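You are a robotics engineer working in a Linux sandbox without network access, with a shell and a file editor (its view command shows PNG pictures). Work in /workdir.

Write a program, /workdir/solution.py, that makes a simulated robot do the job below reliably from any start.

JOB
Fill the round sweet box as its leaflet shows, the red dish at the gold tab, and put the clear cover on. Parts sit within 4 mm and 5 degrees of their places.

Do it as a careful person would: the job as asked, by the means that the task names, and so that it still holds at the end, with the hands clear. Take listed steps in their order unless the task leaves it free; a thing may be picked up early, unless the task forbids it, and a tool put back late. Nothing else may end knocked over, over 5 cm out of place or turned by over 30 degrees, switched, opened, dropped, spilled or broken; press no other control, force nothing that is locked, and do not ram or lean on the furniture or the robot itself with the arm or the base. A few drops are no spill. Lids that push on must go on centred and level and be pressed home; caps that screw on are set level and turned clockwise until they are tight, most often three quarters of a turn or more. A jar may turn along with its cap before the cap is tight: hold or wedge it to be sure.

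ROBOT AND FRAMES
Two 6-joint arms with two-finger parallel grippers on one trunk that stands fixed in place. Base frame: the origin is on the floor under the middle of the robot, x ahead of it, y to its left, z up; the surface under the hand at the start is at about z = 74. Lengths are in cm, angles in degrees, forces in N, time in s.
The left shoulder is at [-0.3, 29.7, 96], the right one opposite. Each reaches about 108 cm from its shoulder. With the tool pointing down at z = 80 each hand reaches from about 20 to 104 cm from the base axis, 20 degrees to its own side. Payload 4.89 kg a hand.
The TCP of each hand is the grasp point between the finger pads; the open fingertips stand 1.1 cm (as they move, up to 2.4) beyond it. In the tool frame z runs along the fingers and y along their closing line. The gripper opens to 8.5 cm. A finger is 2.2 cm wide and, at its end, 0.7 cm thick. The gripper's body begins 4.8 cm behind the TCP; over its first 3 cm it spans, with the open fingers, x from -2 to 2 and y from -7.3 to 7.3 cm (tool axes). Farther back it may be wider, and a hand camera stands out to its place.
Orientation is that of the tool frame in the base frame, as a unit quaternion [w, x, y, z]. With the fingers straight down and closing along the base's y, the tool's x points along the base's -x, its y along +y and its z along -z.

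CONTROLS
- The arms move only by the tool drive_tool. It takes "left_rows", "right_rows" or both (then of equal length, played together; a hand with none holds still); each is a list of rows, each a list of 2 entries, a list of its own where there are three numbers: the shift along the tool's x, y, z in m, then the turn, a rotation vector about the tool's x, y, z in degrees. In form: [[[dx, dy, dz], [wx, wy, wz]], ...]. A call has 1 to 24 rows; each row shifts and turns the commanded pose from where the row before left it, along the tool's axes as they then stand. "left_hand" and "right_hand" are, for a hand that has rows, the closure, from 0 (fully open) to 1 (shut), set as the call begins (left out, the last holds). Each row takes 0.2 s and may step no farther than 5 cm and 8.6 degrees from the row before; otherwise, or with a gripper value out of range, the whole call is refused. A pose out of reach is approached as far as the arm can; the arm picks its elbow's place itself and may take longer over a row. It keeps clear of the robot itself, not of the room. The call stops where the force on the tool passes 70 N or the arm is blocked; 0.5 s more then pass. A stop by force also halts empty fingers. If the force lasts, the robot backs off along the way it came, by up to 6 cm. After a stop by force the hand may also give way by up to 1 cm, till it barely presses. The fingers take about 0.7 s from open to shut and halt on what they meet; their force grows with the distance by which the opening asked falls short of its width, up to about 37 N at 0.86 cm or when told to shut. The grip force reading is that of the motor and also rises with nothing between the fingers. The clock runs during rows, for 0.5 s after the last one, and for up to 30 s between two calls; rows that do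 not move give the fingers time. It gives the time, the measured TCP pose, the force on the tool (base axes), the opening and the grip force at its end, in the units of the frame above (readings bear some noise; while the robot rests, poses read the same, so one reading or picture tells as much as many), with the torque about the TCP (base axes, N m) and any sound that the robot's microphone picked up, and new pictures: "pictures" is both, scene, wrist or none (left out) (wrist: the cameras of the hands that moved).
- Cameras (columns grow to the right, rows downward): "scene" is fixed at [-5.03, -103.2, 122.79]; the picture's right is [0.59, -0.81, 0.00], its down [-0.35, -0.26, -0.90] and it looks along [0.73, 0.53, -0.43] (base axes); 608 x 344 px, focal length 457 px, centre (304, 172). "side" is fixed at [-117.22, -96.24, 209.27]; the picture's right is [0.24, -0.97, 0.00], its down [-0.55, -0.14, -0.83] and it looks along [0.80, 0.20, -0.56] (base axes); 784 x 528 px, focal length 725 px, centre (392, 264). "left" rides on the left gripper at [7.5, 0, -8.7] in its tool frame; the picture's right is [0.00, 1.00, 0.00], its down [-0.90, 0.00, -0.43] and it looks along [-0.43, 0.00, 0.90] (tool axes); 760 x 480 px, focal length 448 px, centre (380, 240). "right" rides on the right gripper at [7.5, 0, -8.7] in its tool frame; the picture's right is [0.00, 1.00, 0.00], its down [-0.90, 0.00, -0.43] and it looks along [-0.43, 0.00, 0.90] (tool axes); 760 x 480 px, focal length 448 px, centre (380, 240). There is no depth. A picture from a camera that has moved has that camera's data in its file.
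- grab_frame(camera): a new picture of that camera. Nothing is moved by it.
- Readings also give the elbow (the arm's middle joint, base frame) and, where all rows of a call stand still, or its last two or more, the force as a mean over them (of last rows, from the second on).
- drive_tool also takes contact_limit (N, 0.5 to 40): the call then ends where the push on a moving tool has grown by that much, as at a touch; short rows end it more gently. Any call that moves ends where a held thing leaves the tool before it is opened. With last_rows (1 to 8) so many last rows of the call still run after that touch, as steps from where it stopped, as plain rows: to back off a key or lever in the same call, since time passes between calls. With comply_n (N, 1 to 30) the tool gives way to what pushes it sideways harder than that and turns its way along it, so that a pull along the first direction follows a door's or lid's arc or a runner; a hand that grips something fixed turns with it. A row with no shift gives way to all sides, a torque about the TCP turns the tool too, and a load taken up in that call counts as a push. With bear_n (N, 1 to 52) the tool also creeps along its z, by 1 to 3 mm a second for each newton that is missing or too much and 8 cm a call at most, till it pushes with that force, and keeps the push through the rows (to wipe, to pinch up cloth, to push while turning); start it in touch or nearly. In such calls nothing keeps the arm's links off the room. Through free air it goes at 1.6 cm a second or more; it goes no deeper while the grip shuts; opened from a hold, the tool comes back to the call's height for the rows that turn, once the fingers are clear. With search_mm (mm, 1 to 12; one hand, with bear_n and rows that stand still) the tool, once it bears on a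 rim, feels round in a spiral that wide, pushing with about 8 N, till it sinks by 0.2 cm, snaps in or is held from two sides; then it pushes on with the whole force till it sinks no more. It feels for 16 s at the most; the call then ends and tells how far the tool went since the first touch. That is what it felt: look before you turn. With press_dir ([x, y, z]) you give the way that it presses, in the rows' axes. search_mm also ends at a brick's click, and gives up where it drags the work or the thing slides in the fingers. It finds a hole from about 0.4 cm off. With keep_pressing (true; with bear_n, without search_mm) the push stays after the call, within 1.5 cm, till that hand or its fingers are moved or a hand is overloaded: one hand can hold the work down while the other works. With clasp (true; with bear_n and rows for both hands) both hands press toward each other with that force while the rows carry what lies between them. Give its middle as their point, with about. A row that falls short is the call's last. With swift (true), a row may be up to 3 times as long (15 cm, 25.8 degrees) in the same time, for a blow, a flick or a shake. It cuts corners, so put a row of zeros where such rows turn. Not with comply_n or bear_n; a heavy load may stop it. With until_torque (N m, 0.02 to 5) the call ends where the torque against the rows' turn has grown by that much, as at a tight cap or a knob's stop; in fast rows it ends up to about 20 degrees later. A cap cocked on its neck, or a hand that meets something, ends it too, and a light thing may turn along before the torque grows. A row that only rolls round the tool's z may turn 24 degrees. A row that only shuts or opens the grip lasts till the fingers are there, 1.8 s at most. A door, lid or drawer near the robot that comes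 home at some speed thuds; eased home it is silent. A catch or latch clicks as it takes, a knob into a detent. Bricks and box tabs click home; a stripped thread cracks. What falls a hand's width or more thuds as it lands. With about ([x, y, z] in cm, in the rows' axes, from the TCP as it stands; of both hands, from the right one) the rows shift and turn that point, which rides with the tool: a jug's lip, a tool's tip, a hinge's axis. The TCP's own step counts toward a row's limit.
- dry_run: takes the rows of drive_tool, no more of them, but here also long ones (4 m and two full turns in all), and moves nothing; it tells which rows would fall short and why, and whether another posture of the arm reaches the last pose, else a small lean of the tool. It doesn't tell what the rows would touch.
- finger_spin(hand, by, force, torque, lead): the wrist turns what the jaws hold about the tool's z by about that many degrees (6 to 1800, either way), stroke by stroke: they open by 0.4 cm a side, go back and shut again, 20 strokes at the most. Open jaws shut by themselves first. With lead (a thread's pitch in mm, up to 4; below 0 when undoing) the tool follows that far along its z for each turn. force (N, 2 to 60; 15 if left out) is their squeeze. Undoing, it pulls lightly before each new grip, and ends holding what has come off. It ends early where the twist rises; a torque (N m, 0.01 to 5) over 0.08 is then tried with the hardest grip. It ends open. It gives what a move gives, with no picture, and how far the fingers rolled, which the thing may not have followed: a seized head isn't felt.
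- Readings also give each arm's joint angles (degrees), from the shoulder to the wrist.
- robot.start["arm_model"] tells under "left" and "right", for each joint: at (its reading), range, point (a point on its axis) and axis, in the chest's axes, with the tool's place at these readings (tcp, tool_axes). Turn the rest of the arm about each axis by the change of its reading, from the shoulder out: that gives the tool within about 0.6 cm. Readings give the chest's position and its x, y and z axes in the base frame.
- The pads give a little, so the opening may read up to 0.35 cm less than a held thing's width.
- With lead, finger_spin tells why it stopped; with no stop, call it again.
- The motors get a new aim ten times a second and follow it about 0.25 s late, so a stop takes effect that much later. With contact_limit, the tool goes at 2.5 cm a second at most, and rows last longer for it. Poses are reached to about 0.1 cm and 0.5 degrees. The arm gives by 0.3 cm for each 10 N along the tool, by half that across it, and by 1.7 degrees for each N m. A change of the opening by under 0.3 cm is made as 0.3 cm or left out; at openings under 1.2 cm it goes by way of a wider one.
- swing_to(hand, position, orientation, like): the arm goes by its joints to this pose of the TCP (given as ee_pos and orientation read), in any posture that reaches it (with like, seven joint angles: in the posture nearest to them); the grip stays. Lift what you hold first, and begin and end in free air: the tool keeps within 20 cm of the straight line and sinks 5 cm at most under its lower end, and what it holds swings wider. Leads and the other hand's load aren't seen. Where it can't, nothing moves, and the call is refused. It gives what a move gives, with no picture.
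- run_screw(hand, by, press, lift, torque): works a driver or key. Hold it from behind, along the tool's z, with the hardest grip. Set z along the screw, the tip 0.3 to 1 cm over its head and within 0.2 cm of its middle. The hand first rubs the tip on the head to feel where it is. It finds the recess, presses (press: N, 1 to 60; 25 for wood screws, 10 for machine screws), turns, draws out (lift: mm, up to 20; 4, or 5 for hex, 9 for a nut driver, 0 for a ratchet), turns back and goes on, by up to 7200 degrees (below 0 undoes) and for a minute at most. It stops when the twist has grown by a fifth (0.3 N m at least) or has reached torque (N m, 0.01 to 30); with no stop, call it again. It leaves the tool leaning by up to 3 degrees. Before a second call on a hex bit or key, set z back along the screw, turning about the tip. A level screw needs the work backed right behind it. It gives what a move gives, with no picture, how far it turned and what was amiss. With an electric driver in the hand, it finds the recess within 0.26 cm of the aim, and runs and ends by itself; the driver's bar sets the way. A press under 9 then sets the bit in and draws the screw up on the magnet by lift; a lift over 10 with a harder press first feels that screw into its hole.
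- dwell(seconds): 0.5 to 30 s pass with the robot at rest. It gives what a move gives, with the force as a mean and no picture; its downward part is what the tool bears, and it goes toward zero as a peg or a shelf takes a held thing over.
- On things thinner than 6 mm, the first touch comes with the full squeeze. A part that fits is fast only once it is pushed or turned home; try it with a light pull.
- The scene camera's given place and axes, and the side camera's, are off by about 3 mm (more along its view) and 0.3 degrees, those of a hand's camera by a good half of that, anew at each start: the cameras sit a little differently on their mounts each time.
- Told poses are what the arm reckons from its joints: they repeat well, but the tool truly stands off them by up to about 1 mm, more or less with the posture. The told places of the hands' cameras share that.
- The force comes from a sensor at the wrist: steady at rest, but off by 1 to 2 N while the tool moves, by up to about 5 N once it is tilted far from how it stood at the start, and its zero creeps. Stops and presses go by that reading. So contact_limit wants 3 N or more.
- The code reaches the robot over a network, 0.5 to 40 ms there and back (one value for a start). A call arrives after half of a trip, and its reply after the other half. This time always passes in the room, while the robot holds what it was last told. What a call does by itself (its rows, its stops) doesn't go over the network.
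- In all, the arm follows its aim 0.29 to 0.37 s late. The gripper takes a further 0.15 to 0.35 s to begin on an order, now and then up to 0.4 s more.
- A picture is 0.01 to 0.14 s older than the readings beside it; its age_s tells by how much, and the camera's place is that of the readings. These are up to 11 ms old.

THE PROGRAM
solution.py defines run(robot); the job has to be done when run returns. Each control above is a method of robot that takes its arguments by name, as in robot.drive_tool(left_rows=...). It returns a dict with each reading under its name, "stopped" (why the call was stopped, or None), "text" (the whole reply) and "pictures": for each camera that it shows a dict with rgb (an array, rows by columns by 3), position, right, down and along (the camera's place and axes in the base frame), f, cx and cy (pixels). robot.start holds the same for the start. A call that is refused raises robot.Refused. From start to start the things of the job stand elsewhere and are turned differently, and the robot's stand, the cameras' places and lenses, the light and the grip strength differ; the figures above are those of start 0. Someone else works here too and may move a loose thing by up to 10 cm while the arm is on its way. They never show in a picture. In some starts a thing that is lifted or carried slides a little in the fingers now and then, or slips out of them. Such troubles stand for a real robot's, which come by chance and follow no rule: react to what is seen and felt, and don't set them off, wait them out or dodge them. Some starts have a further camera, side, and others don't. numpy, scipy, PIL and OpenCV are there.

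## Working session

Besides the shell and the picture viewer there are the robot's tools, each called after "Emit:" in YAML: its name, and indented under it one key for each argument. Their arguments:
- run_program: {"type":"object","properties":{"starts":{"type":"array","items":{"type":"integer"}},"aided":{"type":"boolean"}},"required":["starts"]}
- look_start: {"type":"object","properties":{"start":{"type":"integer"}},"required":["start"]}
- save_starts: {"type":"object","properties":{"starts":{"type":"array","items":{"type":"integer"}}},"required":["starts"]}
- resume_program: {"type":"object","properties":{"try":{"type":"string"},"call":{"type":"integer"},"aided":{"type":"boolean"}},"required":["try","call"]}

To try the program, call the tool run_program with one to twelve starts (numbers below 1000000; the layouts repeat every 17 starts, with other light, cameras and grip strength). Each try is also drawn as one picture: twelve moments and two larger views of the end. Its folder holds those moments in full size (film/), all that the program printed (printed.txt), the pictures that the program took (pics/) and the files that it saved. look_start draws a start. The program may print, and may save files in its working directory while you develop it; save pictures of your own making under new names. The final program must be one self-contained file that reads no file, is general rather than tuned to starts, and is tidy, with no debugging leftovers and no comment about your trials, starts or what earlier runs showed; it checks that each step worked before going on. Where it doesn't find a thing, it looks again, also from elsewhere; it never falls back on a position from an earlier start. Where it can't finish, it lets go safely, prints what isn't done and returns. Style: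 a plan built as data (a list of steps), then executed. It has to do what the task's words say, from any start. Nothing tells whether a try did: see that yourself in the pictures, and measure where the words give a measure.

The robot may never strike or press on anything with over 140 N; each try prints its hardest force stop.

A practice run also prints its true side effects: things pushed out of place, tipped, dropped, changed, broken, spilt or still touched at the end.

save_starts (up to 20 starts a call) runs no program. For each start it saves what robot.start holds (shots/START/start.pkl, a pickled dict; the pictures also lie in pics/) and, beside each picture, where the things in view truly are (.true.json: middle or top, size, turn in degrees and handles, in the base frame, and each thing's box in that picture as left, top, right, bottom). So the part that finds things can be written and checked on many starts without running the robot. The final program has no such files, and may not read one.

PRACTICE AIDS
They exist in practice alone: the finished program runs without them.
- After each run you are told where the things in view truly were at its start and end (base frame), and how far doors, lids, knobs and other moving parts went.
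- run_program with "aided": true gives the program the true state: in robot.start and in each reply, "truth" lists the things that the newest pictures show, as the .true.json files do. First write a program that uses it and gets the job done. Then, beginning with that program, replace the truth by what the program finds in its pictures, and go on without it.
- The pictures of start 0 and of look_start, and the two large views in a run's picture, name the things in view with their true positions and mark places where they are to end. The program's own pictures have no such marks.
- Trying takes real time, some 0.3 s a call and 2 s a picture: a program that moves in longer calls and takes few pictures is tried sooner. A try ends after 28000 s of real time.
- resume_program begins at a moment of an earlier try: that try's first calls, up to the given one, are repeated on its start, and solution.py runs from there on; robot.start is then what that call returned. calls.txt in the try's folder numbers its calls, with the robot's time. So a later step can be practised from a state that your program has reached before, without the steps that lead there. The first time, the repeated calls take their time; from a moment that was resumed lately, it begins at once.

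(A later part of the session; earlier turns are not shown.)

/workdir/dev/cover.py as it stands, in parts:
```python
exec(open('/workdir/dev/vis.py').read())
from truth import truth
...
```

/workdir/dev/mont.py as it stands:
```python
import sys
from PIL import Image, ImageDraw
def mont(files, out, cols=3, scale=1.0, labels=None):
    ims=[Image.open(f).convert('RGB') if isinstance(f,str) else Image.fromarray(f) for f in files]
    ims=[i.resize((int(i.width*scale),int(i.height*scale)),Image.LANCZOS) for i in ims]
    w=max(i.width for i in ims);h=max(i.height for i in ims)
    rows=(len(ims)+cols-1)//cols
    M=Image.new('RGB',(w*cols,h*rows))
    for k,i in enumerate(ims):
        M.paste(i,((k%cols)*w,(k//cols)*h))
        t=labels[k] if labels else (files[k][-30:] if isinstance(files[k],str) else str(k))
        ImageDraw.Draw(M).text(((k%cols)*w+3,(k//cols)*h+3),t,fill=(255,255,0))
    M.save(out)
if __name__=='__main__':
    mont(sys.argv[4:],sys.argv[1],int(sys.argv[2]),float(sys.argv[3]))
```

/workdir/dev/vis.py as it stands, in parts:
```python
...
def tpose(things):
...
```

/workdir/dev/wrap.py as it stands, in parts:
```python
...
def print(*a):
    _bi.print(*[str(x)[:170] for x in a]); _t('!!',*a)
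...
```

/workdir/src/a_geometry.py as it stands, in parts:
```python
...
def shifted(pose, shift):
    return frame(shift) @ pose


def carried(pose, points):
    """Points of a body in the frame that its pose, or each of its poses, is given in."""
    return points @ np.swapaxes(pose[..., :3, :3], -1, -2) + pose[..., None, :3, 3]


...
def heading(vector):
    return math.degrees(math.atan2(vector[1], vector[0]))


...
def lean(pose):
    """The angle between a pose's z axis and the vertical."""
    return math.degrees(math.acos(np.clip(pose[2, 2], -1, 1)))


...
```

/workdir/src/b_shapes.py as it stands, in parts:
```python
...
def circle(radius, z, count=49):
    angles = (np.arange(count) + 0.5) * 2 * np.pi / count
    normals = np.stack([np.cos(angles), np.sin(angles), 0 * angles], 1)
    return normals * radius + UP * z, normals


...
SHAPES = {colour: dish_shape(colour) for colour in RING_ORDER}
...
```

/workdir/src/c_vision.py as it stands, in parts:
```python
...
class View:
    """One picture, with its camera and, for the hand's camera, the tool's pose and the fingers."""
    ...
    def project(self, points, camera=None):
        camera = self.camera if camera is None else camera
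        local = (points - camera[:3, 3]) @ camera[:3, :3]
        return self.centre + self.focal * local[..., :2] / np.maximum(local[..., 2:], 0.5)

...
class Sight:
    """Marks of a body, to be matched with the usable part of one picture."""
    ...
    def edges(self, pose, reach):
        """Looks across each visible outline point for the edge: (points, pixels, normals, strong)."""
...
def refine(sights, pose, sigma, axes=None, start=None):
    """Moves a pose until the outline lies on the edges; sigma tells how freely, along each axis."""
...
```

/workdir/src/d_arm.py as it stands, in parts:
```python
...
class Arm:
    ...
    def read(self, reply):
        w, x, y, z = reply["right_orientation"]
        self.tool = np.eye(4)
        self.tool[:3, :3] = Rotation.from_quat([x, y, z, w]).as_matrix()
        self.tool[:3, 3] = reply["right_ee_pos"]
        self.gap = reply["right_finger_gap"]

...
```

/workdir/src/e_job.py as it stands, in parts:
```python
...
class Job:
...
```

View /workdir/runs/007_start2/film.png

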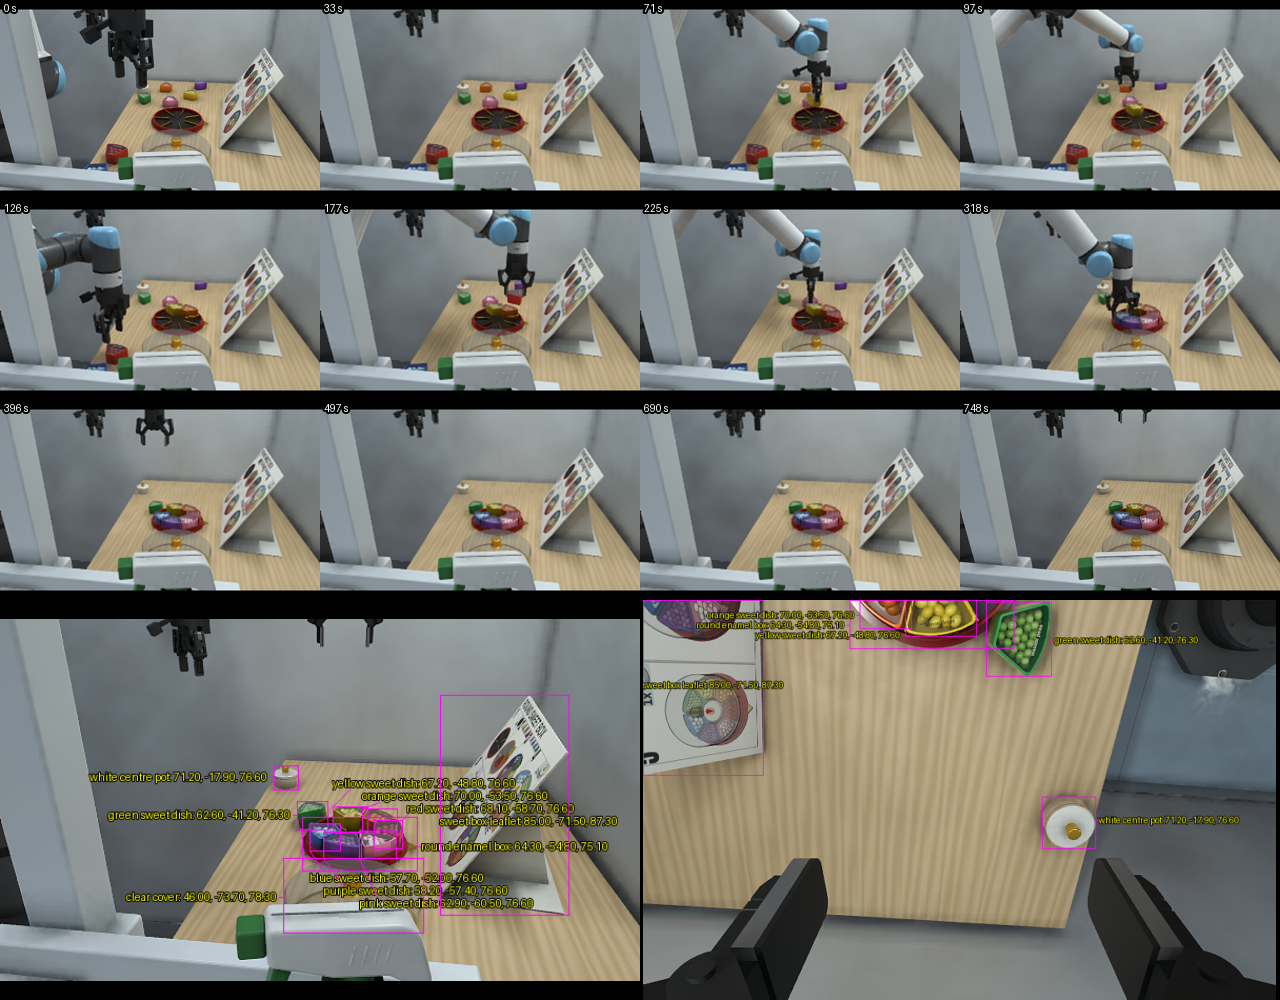

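```bash
cd /workdir; for s in 1 2 3; do echo "--- $s"; grep "^    held\|^==\|calib" runs/007_start$s/printed.txt | grep -v "^==" | sed 's/([^)]*)//' | cut -c1-110; done; grep -A40 "== put the purple" runs/007_start2/printed.txt | grep -v picture| cut -c1-130 | head -18
python3 dev/mont.py dev/a.png 2 1.2 runs/007_start0/pics/{188,192,199}_right.png runs/007_start2/pics/338_right.png
```

```text
--- 1
    calib [-0.038 -0.014 -0.012 -0.003  0.026  0.019]   T[0.27, 0.04, 0.0] 0.1 0.62
    held yellow   T[-0.02, 0.13, 0.01] 0.3 in tool [-0.03, 0.09, 4.1] pitch 0.5
    held yellow   T[-0.05, 0.11, 0.02] -0.2 in tool [-0.11, 0.08, 4.13] pitch 0.7
    held orange   T[0.1, 0.13, -0.02] 0.5 in tool [-0.22, 0.11, 4.16] pitch 0.8
    held red   T[0.26, 0.04, -0.04] 0.1 in tool [0.1, 0.17, 4.16] pitch 0.4
    held pink   T[0.01, 0.03, -0.11] 0.7 in tool [-0.25, 0.05, 4.9] pitch -0.1
    held pink   T[-0.11, 0.12, -0.0] 0.5 in tool [-0.1, 0.12, 4.77] pitch 0.0
    held purple   T[0.13, -0.23, -0.03] -0.1 in tool [0.11, 0.06, 4.18] pitch 0.4
    held purple   T[0.12, -0.29, -0.06] 0.5 in tool [0.09, 0.07, 4.17] pitch 0.5
    held blue   T[-0.04, -0.25, -0.01] 0.7 in tool [0.11, 0.01, 4.18] pitch 0.1
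    held green   T[0.3, -0.21, -0.03] 0.2 in tool [-0.06, 0.22, 4.16] pitch 0.9
    held green   T[0.3, -0.18, 0.04] 0.1 in tool [-0.07, 0.24, 4.16] pitch 1.1
    held pot   T[-0.26, -0.04, 0.06] in tool [0.06, 0.05, 7.05] pitch 0.1
    held pot   T[-0.23, 0.05, 0.05] in tool [0.09, 0.06, 7.06] pitch 0.0
    held cover   T[-0.08, 0.16, 0.17] in tool [0.05, 0.08, 9.01] pitch 0.3
--- 2
    calib [ 0.058  0.029 -0.002  0.095  0.061  0.004]   T[0.04, -0.05, 0.0] 0.3 0.23
    held yellow   T[0.08, -0.03, 0.02] 0.2 in tool [-0.06, 0.0, 4.09] pitch 0.4
    held orange   T[0.06, -0.03, -0.05] -0.3 in tool [-0.06, 0.07, 4.88] pitch 0.2
    held red   T[-0.01, -0.09, 0.0] -0.5 in tool [0.03, 0.11, 4.15] pitch 0.1
    held pink   T[0.07, -0.04, 0.0] -0.1 in tool [0.05, -0.07, 4.22] pitch 0.1
    held purple   T[0.16, -0.25, -0.04] -0.3 in tool [0.22, -0.04, 4.25] pitch -5.7
    held purple   T[0.13, -0.19, 0.07] 0.3 in tool [0.18, -0.06, 4.25] pitch -5.1
    held blue   T[0.01, 0.09, 0.06] -0.2 in tool [-0.04, 0.0, 4.1] pitch 0.3
--- 3
    calib [ 0.099  0.013  0.058  0.017 -0.103 -0.054]   T[-0.01, 0.18, 0.0] -0.4 0.56
    held yellow   T[-0.16, -0.13, 0.0] 0.2 in tool [-0.15, -0.18, 4.09] pitch 0.4
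    held orange   T[-0.22, 0.03, 0.03] 0.2 in tool [-0.02, -0.17, 4.13] pitch 0.8
    held orange   T[-0.14, 0.02, -0.05] 0.3 in tool [-0.06, -0.18, 4.13] pitch 1.0
    held red   T[0.19, -0.19, 0.0] -0.4 in tool [-0.19, -0.23, 4.17] pitch 0.5
    held red   T[0.13, -0.16, 0.04] 0.1 in tool [-0.18, -0.2, 4.15] pitch 0.6
    held pink   T[-0.01, 0.13, -0.23] -0.6 in tool [-0.21, -0.21, 4.33] pitch 0.7
    held pink   T[0.16, 0.21, -0.0] 0.0 in tool [-0.04, -0.32, 4.14] pitch 1.1
    held purple   T[0.19, 0.17, -0.22] -0.2 in tool [-0.14, -0.24, 4.34] pitch 0.5
    held purple   T[0.38, 0.07, 0.07] -0.3 in tool [0.01, -0.39, 4.13] pitch 0.9
    held blue   T[-0.02, 0.14, -0.02] 0.3 in tool [0.13, -0.11, 4.05] pitch 0.8
    held green   T[0.08, -0.3, 0.06] -0.4 in tool [-0.04, -0.26, 4.11] pitch 0.2
    held pot   T[-0.07, -0.22, 0.15] in tool [0.0, -0.17, 6.08] pitch 0.2
    held cover   T[-0.13, 0.01, 0.18] in tool [0.08, -0.09, 9.06] pitch 0.2
== put the purple dish in cpu 23
  #121 t246.8 n4  p[62.98, -60.52, 86.48] q6 -23.4 F[0.5, 0.6, 0.4] g8.53 
  #122 t250.2 n14  p[99.16, -31.51, 86.41] q6 17.7 F[0.4, 0.3, 0.0] g8.53 
  #123 t251.7 n4  p[99.16, -31.55, 84.1] q6 17.6 F[0.1, 0.0, 1.1] g8.53 
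    detect purple (99.14,-31.60,74.00 y-109.0 l0.0) s0.80 a0.98 n130 v1.00  T[0.04, -0.0, 0.0] 0.0
  #125 t253.8 n2 {'right_hand': 0.21361502347417838} p[99.17, -31.54, 84.12] q6 17.6 F[0.1, 0.1, 1.1] g6.72 
  #126 t255.3 n4  p[99.15, -31.65, 81.05] q6 17.1 F[0.3, 0.3, 0.7] g6.72 
  #127 t258.6 n13 {'contact_limit': 6} p[99.11, -31.64, 78.09] q6 17.1 F[0.2, 0.2, 0.7] g6.72 
      refine pick (99.15,-31.58,74.00 y-108.9 l0.0) s0.70 a0.85 n113
  #129 t261.0 n2 {'right_hand': 1.0} p[99.11, -31.63, 78.13] q6 17.1 F[0.0, 0.3, 0.8] g5.59 
  #130 t263.3 n8  p[99.13, -31.61, 83.54] q6 17.1 F[-0.2, 0.6, 0.2] g5.59 
  #131 t268.6 n23  p[58.22, -57.71, 83.41] q6 28.5 F[0.6, 1.1, -0.1] g5.59 
      refine see_held (58.36,-57.95,79.16 y-148.3 l1.1) s0.70 a0.70 n70
      refine see_held (58.38,-57.98,79.14 y-148.2 l2.1) s0.71 a0.73 n73
    held purple (58.36,-57.95,79.16 y-148.3 l1.1)  T[0.16, -0.25, -0.04] -0.3 in tool [0.22, -0.04, 4.25] pitch -5.7
    box (63.73,-54.20,74.00 y-45.9 l0.0) s0.40 a0.90 n161  T[0.05, -0.05, 0.0] 0.1
    offset purple [0.11, 0.42, 4.44, 0.99, 0.39, 0.46]
  #133 t270.4 n4  p[58.23, -57.69, 83.65] q6 28.5 F[-0.1, 0.2, 0.0] g5.59 Traceback (most recent call last):
  File "/workdir/dev/mont.py", line 15, in <module>
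    mont(sys.argv[4:],sys.argv[1],int(sys.argv[2]),float(sys.argv[3]))
    ~~~~^^^^^^^^^^^^^^^^^^^^^^^^^^^^^^^^^^^^^^^^^^^^^^^^^^^^^^^^^^^^^^
  File "/workdir/dev/mont.py", line 4, in mont
    ims=[Image.open(f).convert('RGB') if isinstance(f,str) else Image.fromarray(f) for f in files]
         ~~~~~~~~~~^^^
    fp = builtins.open(filename, "rb")
FileNotFoundError: [Errno 2] No such file or directory: 'runs/007_start0/pics/188_right.png'
```

View /workdir/dev/a.png

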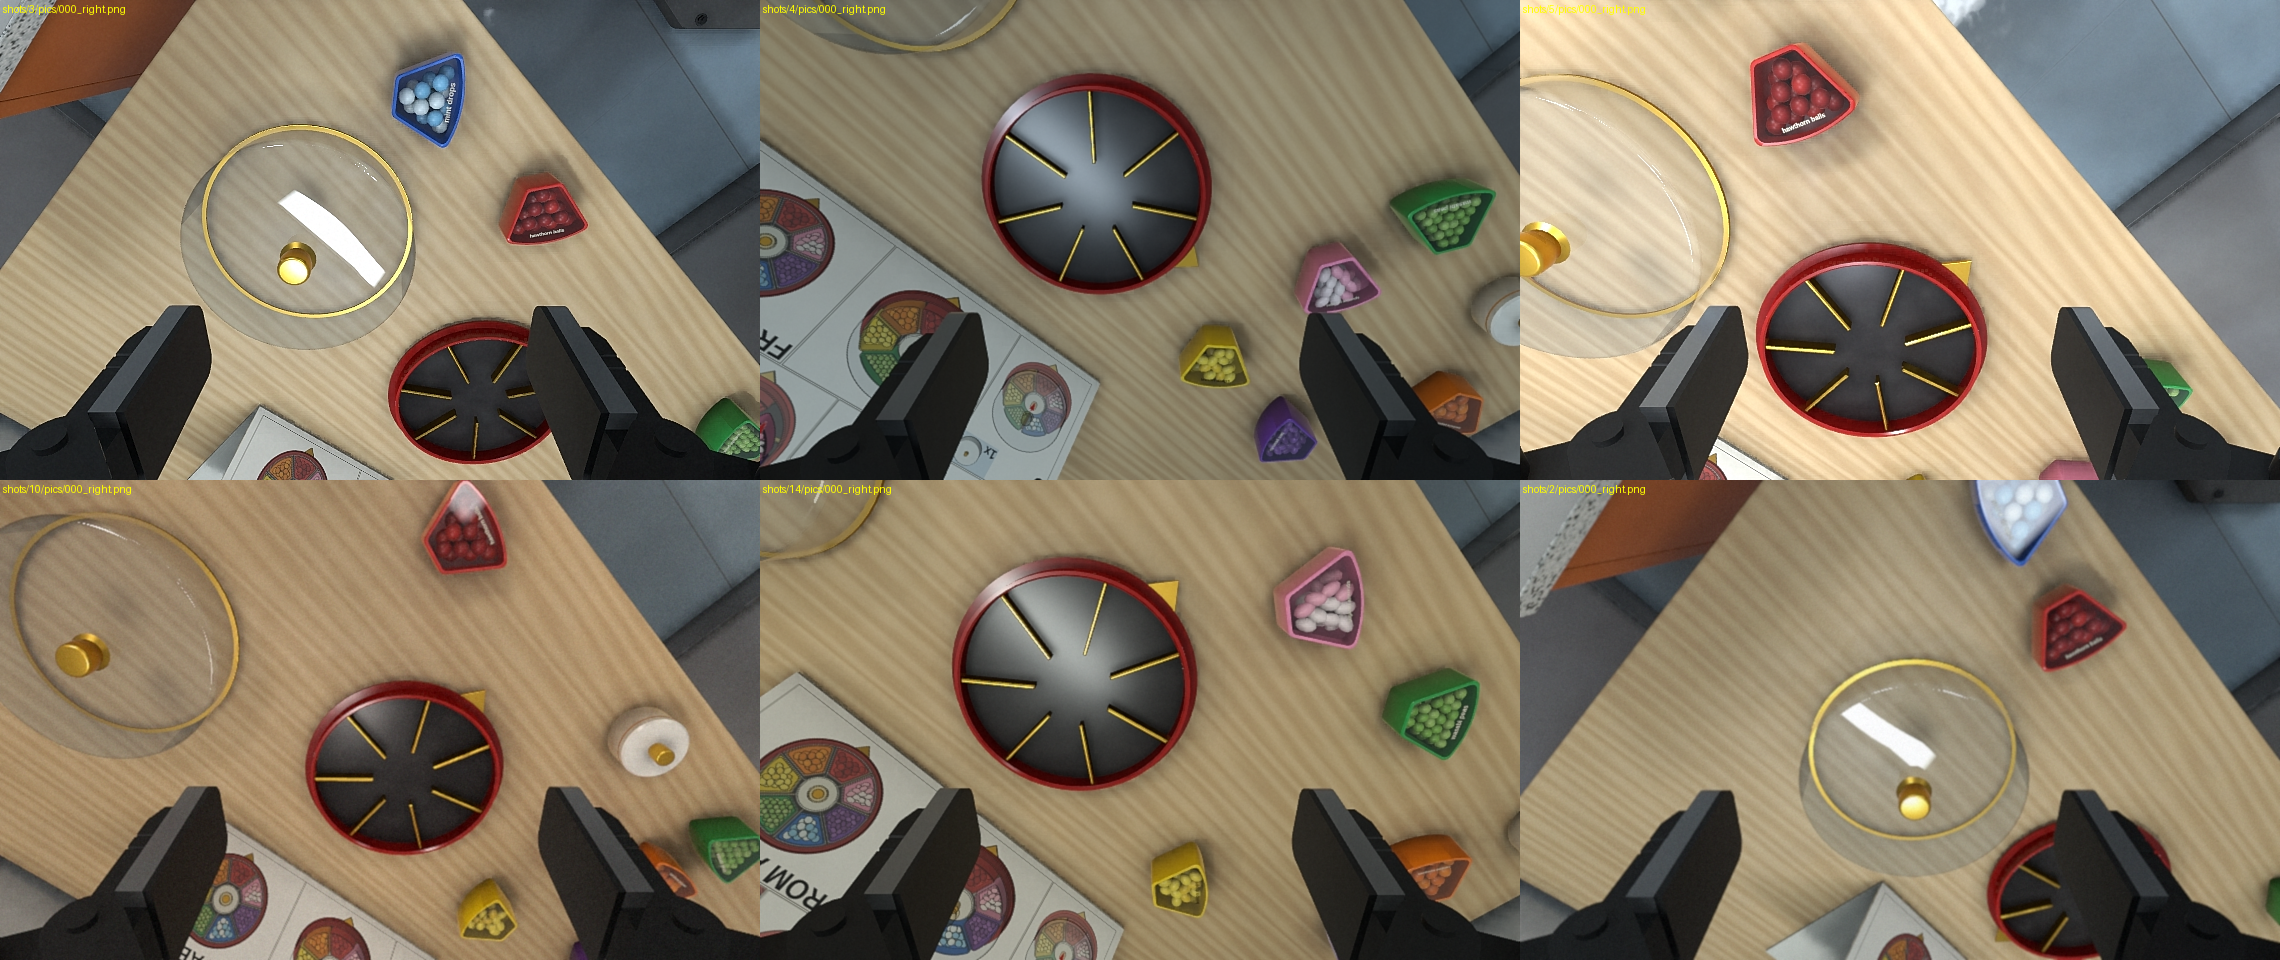

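```bash
cd /workdir; ls runs/007_start0/pics | grep png | tr '\n' ' '; du -sh runs/007_start0; df -h /workdir | tail -1; cat runs/007_start0/pics/002_right.json
```

```text
000_left.png 000_right.png 000_scene.png 000_side.png 002_right.png 005_right.png 007_right.png 010_right.png 014_right.png 017_right.png 020_right.png 024_right.png 029_right.png 034_right.png 041_right.png 046_right.png 053_right.png 058_right.png 063_right.png 070_right.png 075_right.png 080_right.png 085_right.png 087_right.png 095_right.png 100_right.png 104_right.png 109_right.png 116_right.png 121_right.png 125_right.png 131_right.png 138_right.png 142_right.png 147_right.png 152_right.png 158_right.png 163_right.png 167_right.png 172_right.png 179_right.png 183_right.png 187_right.png 192_right.png 199_right.png 201_right.png 205_right.png 209_right.png 214_right.png 218_right.png 222_right.png 227_right.png 234_right.png 237_right.png 240_right.png 242_right.png 244_right.png 248_right.png 251_right.png 253_right.png 256_right.png 260_right.png 263_right.png 265_right.png 267_right.png 271_right.png 274_right.png 276_right.png 279_right.png 38M	runs/007_start0
/dev/vda        252G  2.0G   80G   3% /
{"position": [55.05, -52.71, 108.71], "right": [0.465, 0.8853, 0.0046], "down": [0.7986, -0.4217, 0.4294], "along": [0.3821, -0.196, -0.9031], "f": 448.5, "cx": 380.0, "cy": 240.0, "age_s": 0.044}
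```

```bash
cd /workdir; cat >> dev/vis.py <<'E'
from PIL import Image
def load(run):
    L=pickle.load(open(f'/workdir/runs/{run}/log.pkl','rb'))
    files=sorted((f for f in glob.glob(f'/workdir/runs/{run}/pics/*.png') if not os.path.basename(f).startswith('000_')),key=lambda f:int(os.path.basename(f).split('_')[0]))
    files=files[len(files)-len(L):]
    for e,f in zip(L,files): e['file']=f; e['T']=tpose(e['truth'] or [])
    return L
def view_of(e,corr=None):
    p=dict(e['pic'],rgb=np.array(Image.open(e['file']).convert('RGB')))
    return View(p,e['tool'],e['gap'],e['corr'] if corr is None else corr) if e['cam']=='right' else View(p)
def job_of(e):
    class R: start={'right_orientation':[0,0,1,0],'right_ee_pos':[0,0,0],'right_finger_gap':8}
    J=Job(R); J.arm.tool=e['tool']; J.arm.gap=e['gap']; J.arm.correction=e['corr']; J.poses=dict(e['poses']); J.seats=dict(e['seats']); J.held=e['held']; J.hold=e['hold']; return J
def P_(P): return f"({P[0,3]:.2f},{P[1,3]:.2f},{P[2,3]:.2f} y{heading(P[:3,0]):.1f} l{lean(P):.1f})"
def F_(f): return 'None' if f is None else f"{P_(f.pose)} s{f.score:.2f} a{f.agreement:.2f} n{f.count}"
def edge_image(v,sights,pose,k=1,im=None):
    if im is None:
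        im=np.clip(v.colour,0,255).astype(np.uint8); im=cv2.resize(im,None,fx=k,fy=k,interpolation=cv2.INTER_CUBIC)
    for si in sights:
        pts,px,ac,st=si.edges(pose,2)
        if len(pts)==0: continue
        m=v.project(carried(pose,pts)); ok=st&(np.abs(((m-px)*ac).sum(1))<1.2)
        for q,s_ in zip(m,ok): cv2.circle(im,(int((q[0]+.5)*k),int((q[1]+.5)*k)),1,(0,255,255) if s_ else (255,0,255),-1)
    return im
E
python3 - <<'E'
exec(open('/workdir/dev/vis.py').read())
L=load('007_start0'); ims=[]
for i,z in ((46,74),(47,None),(48,74.72)):
    e=L[i]; v=view_of(e); P=e['T']['cover']; P=shifted(P,(-.13,-.08,0.04)); si=[Sight(v,SHAPES['cover'].marks,v.clear)]
    f=refine(si,P,(1,1,0,0,0,0)); print(F_(f)); ims.append(edge_image(v,si,f.pose,1))
e=load('007_start2')[102]; ims.append(e['file'])
mont(ims,'dev/a.png',2,1.25)
E
```

```text
(45.80,-78.03,74.04 y137.0 l0.0) s0.73 a0.87 n76
(61.85,-55.91,80.84 y137.0 l0.0) s0.69 a0.88 n71
(61.89,-55.96,74.74 y137.0 l0.0) s0.40 a0.26 n28
```

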